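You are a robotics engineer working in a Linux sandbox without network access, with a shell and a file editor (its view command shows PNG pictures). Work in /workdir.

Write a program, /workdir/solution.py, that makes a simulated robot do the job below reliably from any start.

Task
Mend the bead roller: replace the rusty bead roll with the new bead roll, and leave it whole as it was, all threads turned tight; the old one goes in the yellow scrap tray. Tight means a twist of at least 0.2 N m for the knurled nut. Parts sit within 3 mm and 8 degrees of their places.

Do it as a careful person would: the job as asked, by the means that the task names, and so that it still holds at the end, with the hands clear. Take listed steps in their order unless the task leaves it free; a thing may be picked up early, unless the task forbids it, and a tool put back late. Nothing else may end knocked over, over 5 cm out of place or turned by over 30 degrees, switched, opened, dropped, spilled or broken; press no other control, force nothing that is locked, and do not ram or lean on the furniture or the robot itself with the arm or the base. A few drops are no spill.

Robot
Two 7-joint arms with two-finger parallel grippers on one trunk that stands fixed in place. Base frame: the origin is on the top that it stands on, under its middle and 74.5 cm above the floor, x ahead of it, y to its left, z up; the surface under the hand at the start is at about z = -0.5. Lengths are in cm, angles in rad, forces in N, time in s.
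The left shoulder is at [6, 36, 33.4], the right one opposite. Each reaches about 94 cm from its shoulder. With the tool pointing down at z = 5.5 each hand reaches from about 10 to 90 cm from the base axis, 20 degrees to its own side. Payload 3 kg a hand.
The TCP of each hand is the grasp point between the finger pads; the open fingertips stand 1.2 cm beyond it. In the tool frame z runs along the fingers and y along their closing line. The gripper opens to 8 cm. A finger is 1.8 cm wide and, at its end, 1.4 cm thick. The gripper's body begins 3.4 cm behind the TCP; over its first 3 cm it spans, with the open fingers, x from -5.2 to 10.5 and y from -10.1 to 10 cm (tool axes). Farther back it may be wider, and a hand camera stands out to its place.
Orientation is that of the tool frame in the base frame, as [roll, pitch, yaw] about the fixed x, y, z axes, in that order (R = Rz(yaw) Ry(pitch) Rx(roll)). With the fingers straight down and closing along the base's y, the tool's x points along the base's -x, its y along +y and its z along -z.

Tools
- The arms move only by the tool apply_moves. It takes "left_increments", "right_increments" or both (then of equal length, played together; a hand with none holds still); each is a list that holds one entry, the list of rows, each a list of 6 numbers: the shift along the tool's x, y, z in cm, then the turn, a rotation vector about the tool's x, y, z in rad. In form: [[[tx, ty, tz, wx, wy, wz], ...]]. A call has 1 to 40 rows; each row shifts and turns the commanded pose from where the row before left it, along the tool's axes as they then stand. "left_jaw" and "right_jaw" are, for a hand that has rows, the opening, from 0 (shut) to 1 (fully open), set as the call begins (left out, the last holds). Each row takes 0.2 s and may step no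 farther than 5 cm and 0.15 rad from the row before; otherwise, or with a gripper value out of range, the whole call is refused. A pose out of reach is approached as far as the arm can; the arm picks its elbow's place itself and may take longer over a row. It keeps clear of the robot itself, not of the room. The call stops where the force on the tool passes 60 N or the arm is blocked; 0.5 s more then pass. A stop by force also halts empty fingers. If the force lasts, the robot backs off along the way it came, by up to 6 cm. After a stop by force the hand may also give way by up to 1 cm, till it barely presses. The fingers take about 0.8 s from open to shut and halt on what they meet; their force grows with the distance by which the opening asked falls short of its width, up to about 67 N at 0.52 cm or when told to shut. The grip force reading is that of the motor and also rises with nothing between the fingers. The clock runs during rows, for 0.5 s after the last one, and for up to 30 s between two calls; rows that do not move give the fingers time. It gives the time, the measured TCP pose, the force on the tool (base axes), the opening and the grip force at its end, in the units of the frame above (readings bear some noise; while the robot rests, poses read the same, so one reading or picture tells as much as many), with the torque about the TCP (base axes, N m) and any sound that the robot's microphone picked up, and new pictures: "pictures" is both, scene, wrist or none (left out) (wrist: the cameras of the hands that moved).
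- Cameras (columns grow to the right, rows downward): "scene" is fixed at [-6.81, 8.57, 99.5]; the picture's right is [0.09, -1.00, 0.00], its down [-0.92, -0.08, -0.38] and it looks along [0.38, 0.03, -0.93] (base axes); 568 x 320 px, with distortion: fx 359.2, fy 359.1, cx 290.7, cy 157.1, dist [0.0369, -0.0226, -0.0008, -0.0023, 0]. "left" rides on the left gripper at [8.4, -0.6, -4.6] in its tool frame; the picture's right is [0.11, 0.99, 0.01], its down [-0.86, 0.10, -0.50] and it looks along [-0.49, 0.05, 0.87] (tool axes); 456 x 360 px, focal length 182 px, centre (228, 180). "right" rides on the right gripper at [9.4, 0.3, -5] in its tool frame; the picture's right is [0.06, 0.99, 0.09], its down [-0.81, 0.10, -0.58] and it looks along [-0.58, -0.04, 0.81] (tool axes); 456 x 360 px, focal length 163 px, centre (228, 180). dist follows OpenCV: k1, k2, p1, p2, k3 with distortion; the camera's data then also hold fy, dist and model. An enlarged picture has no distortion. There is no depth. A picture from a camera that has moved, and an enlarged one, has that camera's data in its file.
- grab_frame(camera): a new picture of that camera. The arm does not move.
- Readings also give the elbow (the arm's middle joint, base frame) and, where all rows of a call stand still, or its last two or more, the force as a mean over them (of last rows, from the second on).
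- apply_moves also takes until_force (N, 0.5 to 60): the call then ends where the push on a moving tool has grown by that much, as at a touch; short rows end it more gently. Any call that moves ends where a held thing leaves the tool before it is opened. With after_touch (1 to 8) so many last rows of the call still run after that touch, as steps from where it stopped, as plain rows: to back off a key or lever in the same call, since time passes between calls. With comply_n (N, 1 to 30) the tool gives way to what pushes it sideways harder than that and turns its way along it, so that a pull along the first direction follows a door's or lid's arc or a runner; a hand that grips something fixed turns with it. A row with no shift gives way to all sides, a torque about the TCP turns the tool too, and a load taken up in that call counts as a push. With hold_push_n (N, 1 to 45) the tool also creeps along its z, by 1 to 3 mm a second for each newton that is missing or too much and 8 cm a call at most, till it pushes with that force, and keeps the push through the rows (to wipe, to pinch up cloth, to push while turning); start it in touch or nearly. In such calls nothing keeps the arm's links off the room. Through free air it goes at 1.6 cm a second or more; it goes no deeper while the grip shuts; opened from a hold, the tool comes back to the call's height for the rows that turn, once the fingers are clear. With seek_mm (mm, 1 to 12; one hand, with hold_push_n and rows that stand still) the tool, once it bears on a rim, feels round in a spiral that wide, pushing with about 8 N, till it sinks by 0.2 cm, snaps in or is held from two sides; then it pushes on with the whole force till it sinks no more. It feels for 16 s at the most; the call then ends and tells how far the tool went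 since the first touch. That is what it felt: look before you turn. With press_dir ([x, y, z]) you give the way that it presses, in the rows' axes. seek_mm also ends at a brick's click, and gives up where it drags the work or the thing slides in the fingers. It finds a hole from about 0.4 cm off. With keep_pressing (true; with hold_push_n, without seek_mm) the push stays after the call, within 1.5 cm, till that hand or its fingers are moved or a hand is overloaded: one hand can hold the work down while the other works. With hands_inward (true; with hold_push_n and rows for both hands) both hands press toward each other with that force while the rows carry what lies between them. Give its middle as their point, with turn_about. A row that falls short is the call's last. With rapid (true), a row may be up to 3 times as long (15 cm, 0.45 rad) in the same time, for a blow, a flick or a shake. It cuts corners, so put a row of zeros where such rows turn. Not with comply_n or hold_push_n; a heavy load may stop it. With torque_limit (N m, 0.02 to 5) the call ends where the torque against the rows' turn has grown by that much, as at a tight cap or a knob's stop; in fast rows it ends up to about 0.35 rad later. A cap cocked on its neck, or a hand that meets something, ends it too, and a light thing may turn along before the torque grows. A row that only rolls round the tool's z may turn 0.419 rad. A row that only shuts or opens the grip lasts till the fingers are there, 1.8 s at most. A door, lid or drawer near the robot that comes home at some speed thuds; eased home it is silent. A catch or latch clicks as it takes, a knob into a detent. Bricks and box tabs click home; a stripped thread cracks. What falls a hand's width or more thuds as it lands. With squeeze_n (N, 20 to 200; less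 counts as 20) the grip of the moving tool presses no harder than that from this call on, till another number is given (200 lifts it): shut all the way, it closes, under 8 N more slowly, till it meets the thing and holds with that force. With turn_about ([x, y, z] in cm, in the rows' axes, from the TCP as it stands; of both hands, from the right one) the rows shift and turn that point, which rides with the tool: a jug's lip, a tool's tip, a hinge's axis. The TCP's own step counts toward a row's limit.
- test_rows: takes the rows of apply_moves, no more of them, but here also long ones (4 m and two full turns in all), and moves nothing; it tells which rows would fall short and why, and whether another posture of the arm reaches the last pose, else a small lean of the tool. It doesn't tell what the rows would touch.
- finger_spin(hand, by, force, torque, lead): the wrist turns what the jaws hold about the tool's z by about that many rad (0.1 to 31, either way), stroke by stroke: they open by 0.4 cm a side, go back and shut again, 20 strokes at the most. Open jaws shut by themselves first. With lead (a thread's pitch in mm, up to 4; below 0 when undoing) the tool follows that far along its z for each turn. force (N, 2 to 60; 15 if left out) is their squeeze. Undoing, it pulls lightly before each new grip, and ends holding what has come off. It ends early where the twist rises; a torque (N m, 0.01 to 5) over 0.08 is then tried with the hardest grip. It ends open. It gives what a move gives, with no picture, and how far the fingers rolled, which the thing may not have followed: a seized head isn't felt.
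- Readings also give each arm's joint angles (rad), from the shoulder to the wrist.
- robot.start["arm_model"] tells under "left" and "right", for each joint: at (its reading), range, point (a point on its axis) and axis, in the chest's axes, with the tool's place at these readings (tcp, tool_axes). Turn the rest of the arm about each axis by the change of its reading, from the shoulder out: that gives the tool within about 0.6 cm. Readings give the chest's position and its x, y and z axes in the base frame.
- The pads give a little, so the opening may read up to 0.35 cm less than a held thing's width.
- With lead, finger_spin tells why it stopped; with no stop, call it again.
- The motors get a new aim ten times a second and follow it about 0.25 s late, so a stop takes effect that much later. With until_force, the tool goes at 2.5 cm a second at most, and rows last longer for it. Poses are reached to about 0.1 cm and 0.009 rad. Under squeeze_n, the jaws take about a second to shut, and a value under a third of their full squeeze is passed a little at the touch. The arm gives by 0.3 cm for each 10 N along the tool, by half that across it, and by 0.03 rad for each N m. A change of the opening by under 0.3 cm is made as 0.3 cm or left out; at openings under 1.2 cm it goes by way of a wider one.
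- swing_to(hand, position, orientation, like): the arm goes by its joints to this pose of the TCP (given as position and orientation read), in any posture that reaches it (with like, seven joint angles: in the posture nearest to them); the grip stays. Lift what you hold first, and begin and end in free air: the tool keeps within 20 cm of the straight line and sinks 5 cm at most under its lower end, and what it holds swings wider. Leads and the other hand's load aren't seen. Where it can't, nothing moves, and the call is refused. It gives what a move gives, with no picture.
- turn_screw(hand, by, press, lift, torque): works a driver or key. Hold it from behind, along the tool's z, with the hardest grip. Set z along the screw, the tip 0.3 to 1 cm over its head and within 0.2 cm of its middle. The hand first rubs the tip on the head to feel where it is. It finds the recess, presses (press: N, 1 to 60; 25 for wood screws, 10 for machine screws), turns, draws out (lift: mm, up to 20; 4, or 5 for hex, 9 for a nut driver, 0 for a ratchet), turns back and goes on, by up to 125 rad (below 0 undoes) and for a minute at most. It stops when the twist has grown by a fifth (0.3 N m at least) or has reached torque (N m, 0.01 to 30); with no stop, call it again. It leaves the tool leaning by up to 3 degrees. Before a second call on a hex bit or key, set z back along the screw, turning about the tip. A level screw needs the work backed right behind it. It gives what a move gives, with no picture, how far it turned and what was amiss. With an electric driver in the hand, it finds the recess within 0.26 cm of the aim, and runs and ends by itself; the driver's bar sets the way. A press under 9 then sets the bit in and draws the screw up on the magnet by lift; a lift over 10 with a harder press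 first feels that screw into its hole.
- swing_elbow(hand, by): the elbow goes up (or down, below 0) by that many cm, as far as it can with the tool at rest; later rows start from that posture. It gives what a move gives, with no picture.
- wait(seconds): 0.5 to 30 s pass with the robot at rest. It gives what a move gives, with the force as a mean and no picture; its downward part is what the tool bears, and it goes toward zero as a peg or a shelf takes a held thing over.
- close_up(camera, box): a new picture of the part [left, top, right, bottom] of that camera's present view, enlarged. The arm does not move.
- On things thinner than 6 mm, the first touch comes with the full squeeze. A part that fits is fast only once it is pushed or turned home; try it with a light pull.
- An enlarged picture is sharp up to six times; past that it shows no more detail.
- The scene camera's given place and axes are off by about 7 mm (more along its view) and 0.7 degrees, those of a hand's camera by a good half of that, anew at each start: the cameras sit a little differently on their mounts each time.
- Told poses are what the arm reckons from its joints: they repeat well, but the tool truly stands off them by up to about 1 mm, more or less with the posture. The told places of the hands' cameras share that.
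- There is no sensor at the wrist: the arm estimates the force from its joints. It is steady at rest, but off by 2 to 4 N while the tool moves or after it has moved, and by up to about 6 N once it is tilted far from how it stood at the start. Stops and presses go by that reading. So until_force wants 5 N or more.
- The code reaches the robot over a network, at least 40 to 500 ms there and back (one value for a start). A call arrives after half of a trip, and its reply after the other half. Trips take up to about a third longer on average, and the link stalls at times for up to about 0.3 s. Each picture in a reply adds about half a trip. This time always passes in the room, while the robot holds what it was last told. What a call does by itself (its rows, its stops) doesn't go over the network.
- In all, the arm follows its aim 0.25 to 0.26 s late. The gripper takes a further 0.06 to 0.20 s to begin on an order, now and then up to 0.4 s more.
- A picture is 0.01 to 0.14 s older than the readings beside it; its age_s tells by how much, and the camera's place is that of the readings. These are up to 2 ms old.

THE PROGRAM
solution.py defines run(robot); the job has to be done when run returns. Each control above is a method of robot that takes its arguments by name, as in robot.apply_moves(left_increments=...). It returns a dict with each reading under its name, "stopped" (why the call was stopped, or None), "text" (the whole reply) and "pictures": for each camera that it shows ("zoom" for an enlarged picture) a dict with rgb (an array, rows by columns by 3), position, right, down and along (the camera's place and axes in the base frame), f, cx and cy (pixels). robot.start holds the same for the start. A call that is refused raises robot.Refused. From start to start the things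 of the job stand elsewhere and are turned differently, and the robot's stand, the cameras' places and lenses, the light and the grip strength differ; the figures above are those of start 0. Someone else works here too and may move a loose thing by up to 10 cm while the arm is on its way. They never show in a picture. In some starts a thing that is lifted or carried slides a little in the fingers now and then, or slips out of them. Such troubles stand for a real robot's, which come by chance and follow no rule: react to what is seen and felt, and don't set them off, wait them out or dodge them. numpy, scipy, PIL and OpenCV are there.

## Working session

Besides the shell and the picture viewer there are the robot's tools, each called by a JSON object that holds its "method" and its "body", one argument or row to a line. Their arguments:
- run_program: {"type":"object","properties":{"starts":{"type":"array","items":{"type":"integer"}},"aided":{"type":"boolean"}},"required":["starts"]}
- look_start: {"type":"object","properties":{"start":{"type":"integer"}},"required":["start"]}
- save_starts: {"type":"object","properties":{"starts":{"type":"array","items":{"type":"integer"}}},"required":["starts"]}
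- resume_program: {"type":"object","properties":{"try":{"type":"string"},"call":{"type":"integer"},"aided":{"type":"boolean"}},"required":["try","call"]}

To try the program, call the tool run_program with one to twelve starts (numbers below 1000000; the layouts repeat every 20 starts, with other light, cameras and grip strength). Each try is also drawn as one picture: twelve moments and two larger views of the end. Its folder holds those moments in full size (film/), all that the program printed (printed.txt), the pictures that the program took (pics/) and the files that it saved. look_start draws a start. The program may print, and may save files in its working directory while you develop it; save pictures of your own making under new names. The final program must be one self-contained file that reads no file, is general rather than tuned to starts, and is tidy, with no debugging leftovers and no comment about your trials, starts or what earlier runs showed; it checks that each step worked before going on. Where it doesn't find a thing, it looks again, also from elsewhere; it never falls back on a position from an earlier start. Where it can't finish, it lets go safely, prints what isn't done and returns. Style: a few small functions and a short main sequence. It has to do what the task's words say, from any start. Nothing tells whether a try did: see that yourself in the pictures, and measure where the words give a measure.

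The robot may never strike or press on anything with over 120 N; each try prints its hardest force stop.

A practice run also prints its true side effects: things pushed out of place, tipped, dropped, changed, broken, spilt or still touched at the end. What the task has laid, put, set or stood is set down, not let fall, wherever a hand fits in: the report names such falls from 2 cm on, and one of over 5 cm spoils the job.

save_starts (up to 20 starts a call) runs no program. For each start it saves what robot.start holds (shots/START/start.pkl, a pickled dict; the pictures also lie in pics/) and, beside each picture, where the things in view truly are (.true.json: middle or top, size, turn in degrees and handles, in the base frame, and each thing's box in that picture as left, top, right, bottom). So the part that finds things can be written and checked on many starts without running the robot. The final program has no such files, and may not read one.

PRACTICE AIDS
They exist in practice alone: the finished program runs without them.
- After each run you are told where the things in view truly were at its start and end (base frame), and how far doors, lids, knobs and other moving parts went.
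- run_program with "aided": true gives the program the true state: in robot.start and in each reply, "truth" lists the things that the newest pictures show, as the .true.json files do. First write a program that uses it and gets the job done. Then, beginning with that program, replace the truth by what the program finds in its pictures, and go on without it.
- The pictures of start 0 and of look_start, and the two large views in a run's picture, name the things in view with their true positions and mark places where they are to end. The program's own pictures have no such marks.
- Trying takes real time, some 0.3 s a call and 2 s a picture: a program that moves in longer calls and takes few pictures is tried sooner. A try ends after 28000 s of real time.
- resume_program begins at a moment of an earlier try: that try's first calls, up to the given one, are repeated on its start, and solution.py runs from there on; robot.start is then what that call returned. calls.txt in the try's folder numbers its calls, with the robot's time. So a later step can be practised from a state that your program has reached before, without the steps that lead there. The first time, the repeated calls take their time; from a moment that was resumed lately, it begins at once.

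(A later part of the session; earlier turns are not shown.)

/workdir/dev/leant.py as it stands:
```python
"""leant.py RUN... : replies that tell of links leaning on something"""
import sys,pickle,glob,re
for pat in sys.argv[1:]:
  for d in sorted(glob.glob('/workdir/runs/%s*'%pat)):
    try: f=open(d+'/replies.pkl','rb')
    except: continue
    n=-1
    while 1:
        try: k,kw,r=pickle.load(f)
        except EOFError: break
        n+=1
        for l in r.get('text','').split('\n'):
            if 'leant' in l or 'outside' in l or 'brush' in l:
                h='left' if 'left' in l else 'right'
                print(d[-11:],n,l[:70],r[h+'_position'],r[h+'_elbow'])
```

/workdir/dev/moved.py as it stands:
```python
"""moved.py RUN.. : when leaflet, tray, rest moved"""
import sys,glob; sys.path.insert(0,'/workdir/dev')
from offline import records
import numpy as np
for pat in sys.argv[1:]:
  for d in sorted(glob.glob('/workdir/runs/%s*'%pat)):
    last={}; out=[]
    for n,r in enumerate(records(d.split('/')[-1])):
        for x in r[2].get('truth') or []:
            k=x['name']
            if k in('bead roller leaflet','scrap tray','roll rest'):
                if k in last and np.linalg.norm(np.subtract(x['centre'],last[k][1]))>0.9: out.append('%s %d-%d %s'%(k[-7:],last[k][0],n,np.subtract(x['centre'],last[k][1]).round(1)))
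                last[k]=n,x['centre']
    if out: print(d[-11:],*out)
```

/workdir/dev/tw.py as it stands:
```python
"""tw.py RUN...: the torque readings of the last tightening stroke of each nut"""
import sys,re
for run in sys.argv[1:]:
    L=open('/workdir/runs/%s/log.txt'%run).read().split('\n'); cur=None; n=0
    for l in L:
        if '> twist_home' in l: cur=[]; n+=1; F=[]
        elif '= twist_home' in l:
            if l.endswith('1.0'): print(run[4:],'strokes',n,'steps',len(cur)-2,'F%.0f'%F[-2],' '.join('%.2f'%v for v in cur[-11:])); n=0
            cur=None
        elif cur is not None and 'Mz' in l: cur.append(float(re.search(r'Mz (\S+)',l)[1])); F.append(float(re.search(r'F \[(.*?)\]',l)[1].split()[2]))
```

{"method": "run_program", "body": {
  "starts": [90,91,96,94,97,98,99,100,101,102,103,105],
  "aided": true
}}

```text
start 90: the program ran to its end; ended at 943 s after 491 calls; force stops 0; side effects: none; picture: runs/038_start90/film.png
truly, at the start (base frame, cm): bead roller frame middle [33.5, 10.3, 5.0], turned -133.0 degrees; new bead roll middle [39.7, 44.8, 2.7], turned 154.0 degrees; bridge bar middle [33.5, 10.3, 9.0], turned -133.0 degrees; bearing keeper middle [36.7, 13.6, 7.5], turned -133.0 degrees; bearing keeper middle [30.3, 6.9, 7.5], turned -133.0 degrees; knurled nut middle [38.6, 15.6, 10.1], turned -133.0 degrees; knurled nut middle [28.4, 4.9, 10.1], turned -133.0 degrees; rusty bead roll middle [33.5, 10.3, 5.8], turned -133.0 degrees; bead roller leaflet middle [58.8, 16.8, 13.2], turned -90.0 degrees; roll rest middle [38.0, 46.1, 1.6], turned -76.0 degrees
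truly, at the end (base frame, cm): bead roller frame middle [33.2, 10.0, 5.0], turned -134.0 degrees; new bead roll middle [33.2, 10.0, 5.8], turned 46.0 degrees; bridge bar middle [33.2, 10.1, 9.0], turned -134.0 degrees; bearing keeper middle [36.4, 13.3, 7.5], turned -134.0 degrees; bearing keeper middle [30.0, 6.7, 7.5], turned -134.0 degrees; knurled nut middle [38.3, 15.3, 10.1], turned -47.0 degrees; knurled nut middle [28.0, 4.7, 10.1], turned 12.0 degrees; rusty bead roll middle [26.0, -16.5, 2.1], turned -92.0 degrees; yellow scrap tray top [24.6, -18.5, 0.3], turned -99.0 degrees; roll rest middle [38.0, 46.1, 1.6], turned -76.0 degrees; orange t-shirt middle [29.9, 81.4, 4.0], its own corners (two of the hem, then the upper outer ends) [[19.0, 82.5, 0.7], [31.8, 82.4, 0.1], [19.2, 72.1, 1.0], [22.9, 88.9, 0.1]], the middle of its top edge [41.5, 78.1, 0.5], 13% lying open
The bead roller is mended.
clock 943 calls 491 pics 199 real 1578 cpu 72

start 91: the program ran to its end; ended at 986 s after 561 calls; force stops 0; side effects: none; picture: runs/038_start91/film.png
truly, at the start (base frame, cm): bead roller frame middle [19.0, 18.1, 4.9], turned -96.0 degrees; new bead roll middle [27.3, 42.0, 2.5], turned -164.0 degrees; bridge bar middle [19.0, 18.1, 9.0], turned -96.0 degrees; bearing keeper middle [19.5, 22.9, 7.4], turned -96.0 degrees; bearing keeper middle [18.5, 13.4, 7.4], turned -96.0 degrees; knurled nut middle [19.8, 25.7, 10.0], turned -96.0 degrees; knurled nut middle [18.2, 10.5, 10.2], turned -82.0 degrees; rusty bead roll middle [19.0, 18.1, 5.6], turned -96.0 degrees; bead roller leaflet middle [58.0, 9.8, 12.9], turned -93.0 degrees; roll rest middle [29.0, 41.6, 1.3], turned -129.0 degrees; shop rag middle [56.0, 89.0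, 16.7], its own corners [[51.1, 95.7, 15.8], [58.1, 96.7, 15.9], [68.1, 87.4, 18.5], [51.7, 76.9, 16.1]], 53% lying open
truly, at the end (base frame, cm): bead roller frame middle [19.4, 17.1, 4.9], turned -96.0 degrees; new bead roll middle [19.4, 17.1, 5.6], turned 83.0 degrees; bridge bar middle [19.4, 17.0, 9.0], turned -96.0 degrees; bearing keeper middle [20.0, 21.8, 7.4], turned -96.0 degrees; bearing keeper middle [18.9, 12.3, 7.4], turned -96.0 degrees; knurled nut middle [20.3, 24.6, 10.0], turned 14.0 degrees; knurled nut middle [18.6, 9.5, 10.0], turned 172.0 degrees; rusty bead roll middle [29.1, -15.3, 1.8], turned -104.0 degrees; yellow scrap tray top [27.2, -17.2, 0.0], turned -97.0 degrees; roll rest middle [29.0, 41.6, 1.3], turned -129.0 degrees; shop rag middle [56.0, 89.0, 16.7], its own corners [[51.1, 95.7, 15.8], [58.1, 96.7, 15.9], [68.1, 87.4, 18.5], [51.7, 76.9, 16.1]], 53% lying open; orange t-shirt middle [21.5, 80.4, 3.7], its own corners (two of the hem, then the upper outer ends) [[10.5, 80.6, 0.4], [23.2, 81.6, -0.3], [11.8, 70.2, 0.7], [13.8, 87.3, -0.3]], the middle of its top edge [33.3, 78.3, 0.1], 13% lying open
The bead roller is mended.
clock 986 calls 561 pics 230 real 1790 cpu 106

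start 96: the program ran to its end; ended at 1119 s after 654 calls; force stops 0; side effects: none; picture: runs/038_start96/film.png
truly, at the start (base frame, cm): bead roller frame middle [21.6, 15.5, 4.5], turned -5.0 degrees; new bead roll middle [25.3, 33.3, 2.1], turned -179.0 degrees; bridge bar middle [21.6, 15.5, 8.6], turned -5.0 degrees; knurled nut middle [14.0, 16.1, 9.9], turned 72.0 degrees; knurled nut middle [29.1, 14.8, 9.8], turned -145.0 degrees; rusty bead roll middle [21.6, 15.5, 5.2], turned -5.0 degrees; yellow scrap tray top [23.0, -18.1, -0.4], turned -82.0 degrees; bead roller leaflet middle [50.7, 3.1, 12.5], turned -98.0 degrees; roll rest middle [26.1, 35.3, 1.0], turned -90.0 degrees; shop rag middle [54.8, 85.1, 16.3], its own corners [[50.4, 92.1, 15.5], [57.4, 92.6, 15.6], [66.9, 82.8, 18.1], [49.8, 73.4, 15.7]], 53% lying open
truly, at the end (base frame, cm): bead roller frame middle [21.6, 15.5, 4.5], turned -5.0 degrees; new bead roll middle [21.6, 15.4, 5.2], turned -5.0 degrees; bridge bar middle [21.6, 15.5, 8.6], turned -5.0 degrees; bearing keeper middle [16.9, 15.9, 7.0], turned -5.0 degrees; bearing keeper middle [26.3, 15.0, 7.0], turned -5.0 degrees; knurled nut middle [14.0, 16.1, 9.6], turned 152.0 degrees; knurled nut middle [29.1, 14.8, 9.6], turned 144.0 degrees; rusty bead roll middle [22.9, -17.7, 1.4], turned 32.0 degrees; yellow scrap tray top [23.0, -18.1, -0.4], turned -82.0 degrees; shop rag middle [54.8, 85.1, 16.3], its own corners [[50.4, 92.1, 15.5], [57.4, 92.6, 15.6], [66.9, 82.8, 18.1], [49.8, 73.4, 15.7]], 53% lying open; roll rest middle [26.1, 35.3, 1.0], turned -90.0 degrees
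Trying again: the keeper was not where it had been.
Trying again: the knurled nut is not in its seat.
Trying again: the knurled nut is not in its seat.
The bead roller is mended.
clock 1118 calls 654 pics 267 real 1838 cpu 177

start 94: the program ran to its end; ended at 857 s after 503 calls; force stops 0; side effects: none; picture: runs/038_start94/film.png
truly, at the start (base frame, cm): bead roller frame middle [28.2, 11.6, 5.3], turned -105.0 degrees; new bead roll middle [27.6, 40.8, 2.9], turned -38.0 degrees; bridge bar middle [28.2, 11.6, 9.6], turned -105.0 degrees; bearing keeper middle [29.5, 16.3, 7.9], turned -105.0 degrees; bearing keeper middle [26.9, 6.9, 7.9], turned -105.0 degrees; knurled nut middle [30.2, 19.2, 10.8], turned -60.0 degrees; knurled nut middle [26.1, 4.1, 10.6], turned -105.0 degrees; rusty bead roll middle [28.2, 11.6, 6.1], turned -105.0 degrees; yellow scrap tray top [35.9, -14.0, 0.3], turned -54.0 degrees; bead roller leaflet middle [56.5, 14.6, 13.2], turned -90.0 degrees; scrap tray middle [35.9, -14.0, 1.5], turned -54.0 degrees; roll rest middle [26.3, 42.8, 1.7], turned -92.0 degrees
truly, at the end (base frame, cm): bead roller frame middle [28.2, 11.7, 5.3], turned -106.0 degrees; new bead roll middle [28.1, 11.6, 6.1], turned -106.0 degrees; bridge bar middle [28.2, 11.7, 9.6], turned -106.0 degrees; bearing keeper middle [29.5, 16.3, 7.9], turned -106.0 degrees; bearing keeper middle [26.9, 7.0, 7.9], turned -106.0 degrees; knurled nut middle [30.3, 19.2, 10.6], turned 151.0 degrees; knurled nut middle [26.0, 4.1, 10.6], turned 58.0 degrees; rusty bead roll middle [36.3, -13.9, 2.1], turned -105.0 degrees; yellow scrap tray top [35.9, -14.0, 0.3], turned -54.0 degrees; roll rest middle [26.3, 42.8, 1.7], turned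 -92.0 degrees; shop rag middle [49.7, 88.3, 17.0], its own corners [[44.3, 94.6, 16.2], [51.2, 96.2, 16.2], [61.9, 87.8, 18.8], [46.5, 76.0, 16.4]], 53% lying open
The bead roller is mended.
clock 856 calls 503 pics 197 real 1451 cpu 98

start 97: the program ran to its end; ended at 856 s after 538 calls; force stops 0; side effects: none; picture: runs/038_start97/film.png
truly, at the start (base frame, cm): bead roller frame middle [25.1, 5.2, 5.0], turned -163.0 degrees; new bead roll middle [34.2, 34.6, 2.6], turned 22.0 degrees; bridge bar middle [25.1, 5.2, 9.1], turned -163.0 degrees; bearing keeper middle [29.7, 6.6, 7.5], turned -163.0 degrees; bearing keeper middle [20.6, 3.8, 7.5], turned -163.0 degrees; knurled nut middle [32.5, 7.5, 10.2], turned -163.0 degrees; knurled nut middle [17.8, 2.9, 10.2], turned -163.0 degrees; rusty bead roll middle [25.1, 5.2, 5.7], turned -163.0 degrees; yellow scrap tray top [31.5, -15.1, 0.1], turned -90.0 degrees; bead roller leaflet middle [55.6, 21.2, 12.9], turned -79.0 degrees; roll rest middle [33.3, 36.5, 1.4], turned -51.0 degrees
truly, at the end (base frame, cm): bead roller frame middle [25.1, 5.0, 5.0], turned -163.0 degrees; new bead roll middle [25.1, 5.0, 5.7], turned 17.0 degrees; bridge bar middle [25.1, 5.0, 9.1], turned -163.0 degrees; bearing keeper middle [29.6, 6.4, 7.5], turned -163.0 degrees; bearing keeper middle [20.5, 3.6, 7.5], turned -163.0 degrees; knurled nut middle [32.4, 7.2, 10.2], turned -21.0 degrees; knurled nut middle [17.7, 2.7, 10.2], turned -40.0 degrees; rusty bead roll middle [31.8, -15.2, 1.8], turned -150.0 degrees; yellow scrap tray top [31.5, -15.1, 0.1], turned -90.0 degrees; roll rest middle [33.3, 36.5, 1.4], turned -51.0 degrees; shop rag middle [49.4, 90.3, 16.7], its own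 corners [[44.0, 96.5, 15.9], [50.9, 98.1, 16.0], [61.7, 89.8, 18.5], [46.2, 77.9, 16.1]], 53% lying open; orange t-shirt middle [15.8, 78.8, 3.8], its own corners (two of the hem, then the upper outer ends) [[4.9, 77.9, 0.4], [17.4, 80.1, -0.2], [7.0, 67.7, 0.7], [7.5, 85.0, -0.2]], the middle of its top edge [27.8, 77.7, 0.2], 13% lying open
The bead roller is mended.
clock 856 calls 538 pics 202 real 1529 cpu 95

start 98: the program ran to its end; ended at 908 s after 549 calls; force stops 0; side effects: none; picture: runs/038_start98/film.png
truly, at the start (base frame, cm): bead roller frame middle [25.8, 10.5, 5.0], turned -144.0 degrees; new bead roll middle [33.8, 38.3, 2.9], turned 97.0 degrees; bridge bar middle [25.8, 10.5, 9.0], turned -144.0 degrees; bearing keeper middle [29.6, 13.3, 7.5], turned -144.0 degrees; bearing keeper middle [21.9, 7.7, 7.5], turned -144.0 degrees; knurled nut middle [31.9, 15.0, 10.2], turned 149.0 degrees; knurled nut middle [19.6, 6.0, 10.1], turned -144.0 degrees; rusty bead roll middle [25.8, 10.5, 5.7], turned -144.0 degrees; yellow scrap tray top [36.2, -11.1, 0.1], turned -130.0 degrees; bead roller leaflet middle [60.8, 15.6, 13.0], turned -91.0 degrees; roll rest middle [33.9, 38.3, 1.4], turned -83.0 degrees; scrap tray middle [36.2, -11.1, 1.2], turned -130.0 degrees
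truly, at the end (base frame, cm): bead roller frame middle [25.8, 10.6, 5.0], turned -144.0 degrees; new bead roll middle [25.8, 10.6, 5.7], turned 36.0 degrees; bridge bar middle [25.8, 10.6, 9.0], turned -144.0 degrees; bearing keeper middle [29.6, 13.4, 7.5], turned -144.0 degrees; bearing keeper middle [22.0, 7.8, 7.5], turned -144.0 degrees; knurled nut middle [32.0, 15.1, 10.1], turned 0.0 degrees; knurled nut middle [19.7, 6.1, 10.1], turned 69.0 degrees; rusty bead roll middle [36.3, -11.1, 1.8], turned -165.0 degrees; yellow scrap tray top [36.2, -11.1, 0.1], turned -130.0 degrees; roll rest middle [33.6, 38.3, 1.4], turned -84.0 degrees
Trying again: the new roll slipped out of the fingers.
Trying again: the bridge bar has not gone home.
The bead roller is mended.
clock 908 calls 549 pics 214 real 1495 cpu 82

start 99: the program ran to its end; ended at 991 s after 585 calls; force stops 0; side effects: none; picture: runs/038_start99/film.png
truly, at the start (base frame, cm): bead roller frame middle [31.6, 9.6, 5.3], turned -169.0 degrees; new bead roll middle [35.8, 41.5, 2.9], turned 27.0 degrees; bridge bar middle [31.6, 9.6, 9.5], turned -169.0 degrees; bearing keeper middle [36.4, 10.5, 7.9], turned -169.0 degrees; bearing keeper middle [26.8, 8.6, 7.9], turned -169.0 degrees; knurled nut middle [39.2, 11.1, 10.7], turned -13.0 degrees; knurled nut middle [24.0, 8.1, 10.8], turned -113.0 degrees; rusty bead roll middle [31.6, 9.6, 6.1], turned -169.0 degrees; yellow scrap tray top [38.2, -21.6, 0.3], turned -114.0 degrees; bead roller leaflet middle [59.8, 8.3, 13.2], turned -90.0 degrees; scrap tray middle [38.2, -21.6, 1.4], turned -114.0 degrees; roll rest middle [33.8, 42.1, 1.7], turned -108.0 degrees
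truly, at the end (base frame, cm): bead roller frame middle [31.5, 9.5, 5.3], turned -169.0 degrees; new bead roll middle [31.6, 9.5, 6.0], turned -168.0 degrees; bridge bar middle [31.6, 9.6, 9.5], turned -169.0 degrees; bearing keeper middle [36.3, 10.5, 7.9], turned -168.0 degrees; bearing keeper middle [26.8, 8.6, 7.9], turned -169.0 degrees; knurled nut middle [39.2, 11.1, 10.6], turned -19.0 degrees; knurled nut middle [23.9, 8.0, 10.6], turned 36.0 degrees; rusty bead roll middle [38.3, -21.3, 2.1], turned 105.0 degrees; yellow scrap tray top [38.2, -21.6, 0.3], turned -114.0 degrees; roll rest middle [33.8, 42.1, 1.7], turned -108.0 degrees
Trying again: the keeper slipped out of the fingers.
The bead roller is mended.
clock 991 calls 585 pics 246 real 1632 cpu 146

start 100: the program ran to its end; ended at 1018 s after 562 calls; force stops 0; side effects: none; picture: runs/038_start100/film.png
truly, at the start (base frame, cm): bead roller frame middle [28.7, 10.1, 5.0], turned -125.0 degrees; new bead roll middle [27.6, 41.6, 2.5], turned 37.0 degrees; bridge bar middle [28.7, 10.1, 9.2], turned -125.0 degrees; bearing keeper middle [31.6, 14.1, 7.6], turned -125.0 degrees; bearing keeper middle [25.9, 6.1, 7.6], turned -125.0 degrees; knurled nut middle [33.3, 16.6, 10.4], turned -103.0 degrees; knurled nut middle [24.2, 3.6, 10.4], turned -163.0 degrees; rusty bead roll middle [28.7, 10.1, 5.7], turned -125.0 degrees; yellow scrap tray top [23.7, -13.0, -0.1], turned -87.0 degrees; bead roller leaflet middle [52.5, 5.4, 12.8], turned -91.0 degrees; roll rest middle [26.8, 41.9, 1.3], turned -88.0 degrees
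truly, at the end (base frame, cm): bead roller frame middle [28.8, 9.9, 5.0], turned -125.0 degrees; new bead roll middle [28.8, 9.9, 5.7], turned -125.0 degrees; bridge bar middle [28.8, 10.0, 9.2], turned -126.0 degrees; bearing keeper middle [31.6, 13.9, 7.6], turned -126.0 degrees; bearing keeper middle [26.0, 5.9, 7.6], turned -124.0 degrees; knurled nut middle [33.3, 16.3, 10.3], turned -31.0 degrees; knurled nut middle [24.2, 3.5, 10.3], turned 123.0 degrees; rusty bead roll middle [26.0, -13.1, 1.8], turned -91.0 degrees; yellow scrap tray top [23.7, -13.0, -0.1], turned -87.0 degrees; roll rest middle [26.8, 41.9, 1.3], turned -88.0 degrees
Trying again: the bridge bar slipped out of the fingers.
Trying again: the new roll slipped out of the fingers.
The bead roller is mended.
clock 1018 calls 562 pics 227 real 1659 cpu 144

start 101: the program ran to its end; ended at 874 s after 471 calls; force stops 0; side effects: none; picture: runs/038_start101/film.png
truly, at the start (base frame, cm): bead roller frame middle [22.5, 11.0, 5.3], turned -125.0 degrees; new bead roll middle [32.1, 36.6, 2.8], turned 157.0 degrees; bridge bar middle [22.5, 11.0, 9.6], turned -125.0 degrees; knurled nut middle [27.1, 17.6, 10.9], turned -169.0 degrees; knurled nut middle [18.0, 4.4, 10.9], turned -111.0 degrees; rusty bead roll middle [22.5, 11.0, 6.1], turned -125.0 degrees; yellow scrap tray top [22.3, -15.7, 0.2], turned -111.0 degrees; bead roller leaflet middle [51.7, 9.4, 13.1], turned -92.0 degrees; roll rest middle [32.9, 38.7, 1.6], turned -96.0 degrees
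truly, at the end (base frame, cm): bead roller frame middle [22.5, 11.0, 5.3], turned -125.0 degrees; new bead roll middle [22.5, 11.0, 6.1], turned -125.0 degrees; bridge bar middle [22.6, 11.0, 9.6], turned -125.0 degrees; bearing keeper middle [25.3, 15.1, 8.0], turned -125.0 degrees; knurled nut middle [27.1, 17.6, 10.7], turned 97.0 degrees; knurled nut middle [18.0, 4.4, 10.7], turned -144.0 degrees; rusty bead roll middle [22.4, -15.5, 2.1], turned -136.0 degrees; yellow scrap tray top [22.3, -15.7, 0.2], turned -111.0 degrees; roll rest middle [32.9, 38.7, 1.6], turned -96.0 degrees; shop rag middle [53.9, 89.5, 16.9], its own corners [[49.3, 96.3, 16.0], [56.3, 97.1, 16.1], [66.0, 87.5, 18.7], [49.3, 77.6, 16.3]], 53% lying open; orange t-shirt middle [19.2, 82.1, 3.9], its own corners (two of the hem, then the upper outer ends) [[8.3, 82.6, 0.6], [21.0, 83.2, -0.1], [9.1, 72.1, 0.9], [11.8, 89.2, -0.1]], the middle of its top edge [31.0, 79.6, 0.3], 13% lying open
Trying again: the knurled nut was not where it had been.
The bead roller is mended.
clock 874 calls 471 pics 183 real 1462 cpu 129

start 102: the program ran to its end; ended at 779 s after 536 calls; force stops 0; side effects: none; picture: runs/038_start102/film.png
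truly, at the start (base frame, cm): bead roller frame middle [21.3, 1.1, 5.2], turned -82.0 degrees; new bead roll middle [23.5, 33.4, 2.8], turned -167.0 degrees; bridge bar middle [21.3, 1.1, 9.3], turned -82.0 degrees; knurled nut middle [20.2, 8.6, 10.5], turned 79.0 degrees; knurled nut middle [22.4, -6.5, 10.4], turned 39.0 degrees; rusty bead roll middle [21.3, 1.1, 6.0], turned -82.0 degrees; yellow scrap tray top [28.1, -27.1, 0.3], turned -112.0 degrees; bead roller leaflet middle [51.5, 12.4, 13.2], turned -85.0 degrees
truly, at the end (base frame, cm): bead roller frame middle [21.2, 1.1, 5.2], turned -83.0 degrees; new bead roll middle [21.3, 1.1, 5.9], turned 97.0 degrees; bridge bar middle [21.2, 1.2, 9.3], turned -83.0 degrees; bearing keeper middle [21.8, -3.6, 7.7], turned -83.0 degrees; knurled nut middle [20.4, 8.7, 10.4], turned -156.0 degrees; knurled nut middle [22.1, -6.4, 10.4], turned -2.0 degrees; rusty bead roll middle [30.6, -24.9, 2.1], turned -91.0 degrees; yellow scrap tray top [28.1, -27.1, 0.3], turned -112.0 degrees; shop rag middle [42.6, 83.1, 17.0], its own corners [[37.1, 89.2, 16.2], [43.9, 90.9, 16.3], [54.8, 82.7, 18.8], [39.5, 70.7, 16.4]], 53% lying open; roll rest middle [22.7, 34.2, 1.7], turned -81.0 degrees; orange t-shirt middle [9.1, 71.2, 4.1], its own corners (two of the hem, then the upper outer ends) [[-1.8, 70.3, 0.7], [10.7, 72.6, 0.1], [0.4, 60.1, 1.0], [0.8, 77.3, 0.1]], the middle of its top edge [21.1, 70.3, 0.5], 13% lying open
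The bead roller is mended.
clock 779 calls 536 pics 225 real 1393 cpu 97

start 103: the program ran to its end; ended at 880 s after 535 calls; force stops 0; side effects: none; picture: runs/038_start103/film.png
truly, at the start (base frame, cm): bead roller frame middle [28.8, 21.4, 4.7], turned -115.0 degrees; new bead roll middle [28.4, 47.1, 2.2], turned 152.0 degrees; bridge bar middle [28.8, 21.4, 8.9], turned -115.0 degrees; bearing keeper middle [30.9, 25.8, 7.3], turned -115.0 degrees; bearing keeper middle [26.8, 16.9, 7.3], turned -115.0 degrees; knurled nut middle [32.1, 28.5, 10.0], turned -115.0 degrees; knurled nut middle [25.6, 14.3, 10.0], turned -115.0 degrees; rusty bead roll middle [28.8, 21.4, 5.4], turned -115.0 degrees; yellow scrap tray top [33.1, -11.3, -0.3], turned -88.0 degrees; bead roller leaflet middle [56.6, 20.0, 12.5], turned -92.0 degrees; roll rest middle [27.7, 45.9, 1.0], turned -93.0 degrees; scrap tray middle [33.1, -11.3, 0.8], turned -88.0 degrees
truly, at the end (base frame, cm): bead roller frame middle [28.8, 21.3, 4.7], turned -115.0 degrees; new bead roll middle [28.9, 21.3, 5.4], turned 65.0 degrees; bridge bar middle [28.8, 21.4, 8.9], turned -115.0 degrees; bearing keeper middle [30.9, 25.7, 7.3], turned -115.0 degrees; bearing keeper middle [26.8, 16.9, 7.3], turned -115.0 degrees; knurled nut middle [32.1, 28.4, 10.0], turned 133.0 degrees; knurled nut middle [25.5, 14.2, 10.0], turned 153.0 degrees; rusty bead roll middle [34.2, -12.3, 1.5], turned -137.0 degrees; yellow scrap tray top [33.1, -11.3, -0.3], turned -88.0 degrees; roll rest middle [27.7, 45.9, 1.0], turned -93.0 degrees
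The bead roller is mended.
clock 880 calls 535 pics 203 real 1454 cpu 113

start 105: the program ran to its end; ended at 936 s after 546 calls; force stops 0; side effects: none; picture: runs/038_start105/film.png
truly, at the start (base frame, cm): bead roller frame middle [23.1, 11.1, 4.9], turned -70.0 degrees; new bead roll middle [32.5, 39.7, 2.6], turned -172.0 degrees; bridge bar middle [23.1, 11.1, 9.0], turned -70.0 degrees; bearing keeper middle [21.5, 15.5, 7.4], turned -70.0 degrees; bearing keeper middle [24.8, 6.7, 7.4], turned -70.0 degrees; knurled nut middle [20.5, 18.1, 10.2], turned 173.0 degrees; knurled nut middle [25.7, 4.1, 10.1], turned 88.0 degrees; rusty bead roll middle [23.1, 11.1, 5.6], turned -70.0 degrees; yellow scrap tray top [33.5, -14.1, 0.1], turned -93.0 degrees; roll rest middle [34.4, 39.9, 1.4], turned -66.0 degrees; bead roller leaflet middle [61.7, 14.3, 13.0], turned -94.0 degrees
truly, at the end (base frame, cm): bead roller frame middle [23.6, 11.0, 4.9], turned -70.0 degrees; new bead roll middle [23.6, 11.1, 5.6], turned 110.0 degrees; bridge bar middle [23.6, 11.1, 8.9], turned -70.0 degrees; bearing keeper middle [22.0, 15.4, 7.4], turned -69.0 degrees; bearing keeper middle [25.2, 6.6, 7.4], turned -69.0 degrees; knurled nut middle [21.0, 18.0, 10.0], turned 99.0 degrees; knurled nut middle [26.2, 4.0, 10.0], turned 50.0 degrees; rusty bead roll middle [33.3, -13.1, 1.8], turned -90.0 degrees; yellow scrap tray top [33.5, -14.1, 0.1], turned -93.0 degrees; roll rest middle [34.4, 39.9, 1.4], turned -66.0 degrees
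The bead roller is mended.
clock 935 calls 546 pics 229 real 1540 cpu 80
```

```bash
cd /workdir; python3 dev/moved.py 038; python3 dev/leant.py 038; python3 dev/tw.py $(ls runs | grep ^038) | cut -c1-220
```

```text
start100 strokes 2 steps 7 F23 0.05 0.04 0.02 0.03 0.09 0.09 0.42 0.52 0.16
start100 strokes 2 steps 8 F35 0.00 0.03 0.09 0.06 0.07 0.27 0.25 0.37 0.89 0.03
start101 strokes 1 steps 7 F27 0.01 -0.04 0.01 0.01 0.06 0.27 0.35 0.56 0.33
start101 strokes 2 steps 2 F21 -0.35 0.42 0.60 0.25
start102 strokes 2 steps 13 F26 -0.13 -0.09 0.12 -0.02 0.04 -0.11 0.01 0.01 0.26 0.53 0.41
start102 strokes 2 steps 18 F31 0.07 -0.08 0.13 0.02 -0.06 -0.05 0.04 -0.08 0.14 0.50 0.04
start103 strokes 2 steps 4 F24 0.00 0.10 -0.10 0.30 0.53 0.25
start103 strokes 2 steps 5 F28 -0.06 0.02 -0.01 0.09 0.50 0.75 -0.02
start105 strokes 3 steps 4 F26 -0.01 0.20 0.32 0.40 0.35 0.31
start105 strokes 2 steps 18 F27 0.15 0.12 0.11 0.17 0.11 0.04 0.15 0.26 0.48 0.64 0.11
start90 strokes 2 steps 5 F20 0.01 0.15 0.16 0.07 0.38 0.55 0.31
start90 strokes 2 steps 17 F16 -0.01 0.04 -0.03 0.05 0.03 0.02 0.06 0.18 0.32 0.48 0.12
start91 strokes 3 steps 3 F26 -0.10 0.06 0.29 0.49 0.23
start91 strokes 3 steps 1 F25 -0.19 0.43 0.12
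start94 strokes 1 steps 19 F39 -0.12 0.08 -0.01 0.04 0.02 -0.03 0.04 0.03 0.31 0.60 0.10
start94 strokes 2 steps 15 F30 -0.08 0.02 -0.08 -0.24 -0.11 -0.07 0.02 -0.01 0.10 0.53 0.37
start96 strokes 3 steps 6 F24 -0.08 0.02 0.08 0.10 0.30 0.34 0.15 0.17
start96 strokes 2 steps 13 F47 -0.38 -0.24 -0.32 -0.36 -0.25 -0.29 -0.28 -0.14 0.13 0.19 -0.13
start96 strokes 1 steps 2 F41 -0.42 0.38 -0.25 -0.44
start96 strokes 1 steps 1 F33 -0.39 0.16 -0.34
start97 strokes 2 steps 14 F19 0.09 0.23 0.17 0.06 -0.05 0.08 0.33 0.06 0.30 0.56 0.38
start97 strokes 2 steps 11 F16 0.09 0.13 -0.06 0.13 0.22 0.15 0.04 0.14 0.37 0.55 0.19
start98 strokes 2 steps 4 F28 0.04 0.14 0.33 0.35 0.73 0.42
start98 strokes 2 steps 11 F24 0.04 0.17 0.17 0.16 0.15 0.05 0.19 0.20 0.34 0.63 -0.14
start99 strokes 2 steps 13 F19 0.03 0.07 0.13 0.08 -0.11 0.00 -0.03 0.05 0.22 0.57 0.16
start99 strokes 2 steps 4 F21 -0.02 -0.02 0.05 0.11 0.53 0.13
```

```bash
cd /workdir && grep -n "TROUBLE" runs/038_start96/log.txt; grep -n -B6 "nut is not in its seat" runs/038_start96/log.txt | cut -c1-230
```

```text
313: 524.6 248    !! TROUBLE the keeper was not where it had been
658:1040.8 607   !! TROUBLE the knurled nut is not in its seat
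678:1061.1 623   !! TROUBLE the knurled nut is not in its seat
652-1035.9 602    . apply_ l 1  [32.52  7.67 10.46] F [-5.2  1.9 47.1] Mz 0.19 w 2.69 q [-0.18  0.07  0.96  2.77 -0.18  0.33 -1.34] 
653-1039.4 604    . apply_ l 13  [32.05  8.21 10.36] F [ 1.6 -2.1 -9.4] Mz -0.13 w 2.62 q [-0.22  0.05  1.01  2.79 -0.12  0.32 -1.49] 
654-1039.4 604    = twist_home 1.0
655-1040.8 605   . apply_ l 3 {'left_jaw': 0.49} [32.21  8.02 14.66] F [ 0.5  0.2 -0.7] Mz -0.23 w 3.94 q [-0.12 -0.2   1.01  2.77  0.35  0.5  -1.83] 
656-1040.8 606   m138 bead roller OK - sc [0.46 0.73] d [ 0.2   0.32 -0.  ] [0.0, 0.0, 0.001] ERR [ 0.74 -0.21 -0.03] yaw -0 tilt 0/0 #0 0.1s
657-1040.8 607   m139 knurled nut OK bead  sc [0.77 1.  ] d [ 0.56 -0.15  0.11] [-0.003, 0.008, -0.047] ERR [0.12 0.11 0.24] yaw 12 tilt 0/0 #1 0.1s
658:1040.8 607   !! TROUBLE the knurled nut is not in its seat
--
672-1056.8 618    . apply_ l 1  [32.53  7.96 10.29] F [ 1.6 -0.7 41.2] Mz -0.25 w 2.65 q [-0.76 -0.48  1.77  2.7   1.    0.55 -0.03] 
673-1059.7 620    . apply_ l 10  [32.16  8.21 10.3 ] F [ 3.8 -1.1  1.9] Mz -0.44 w 2.65 q [-0.74 -0.48  1.76  2.71  1.    0.56 -0.04] 
674-1059.7 620    = twist_home 1.0
675-1061.1 621   . apply_ l 3 {'left_jaw': 0.49} [32.08  8.21 14.32] F [ 1.2 -1.3 -1.2] Mz -0.15 w 3.94 q [-0.48 -0.53  1.46  2.73  0.9   0.68  0.03] 
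676-1061.1 622   m144 bead roller OK - sc [0.89 1.  ] d [-0.33  0.13 -0.01] [0.0, 0.0, 0.004] ERR [-0.03 -0.09 -0.04] yaw -0 tilt 0/0 #0 0.1s
677-1061.1 623   m145 knurled nut OK bead  sc [0.69 0.99] d [-0.44  0.09  0.4 ] [0.002, -0.019, 0.071] ERR [-0.34  0.05  0.29] yaw 33 tilt 0/0 #1 0.2s
678:1061.1 623   !! TROUBLE the knurled nut is not in its seat
```

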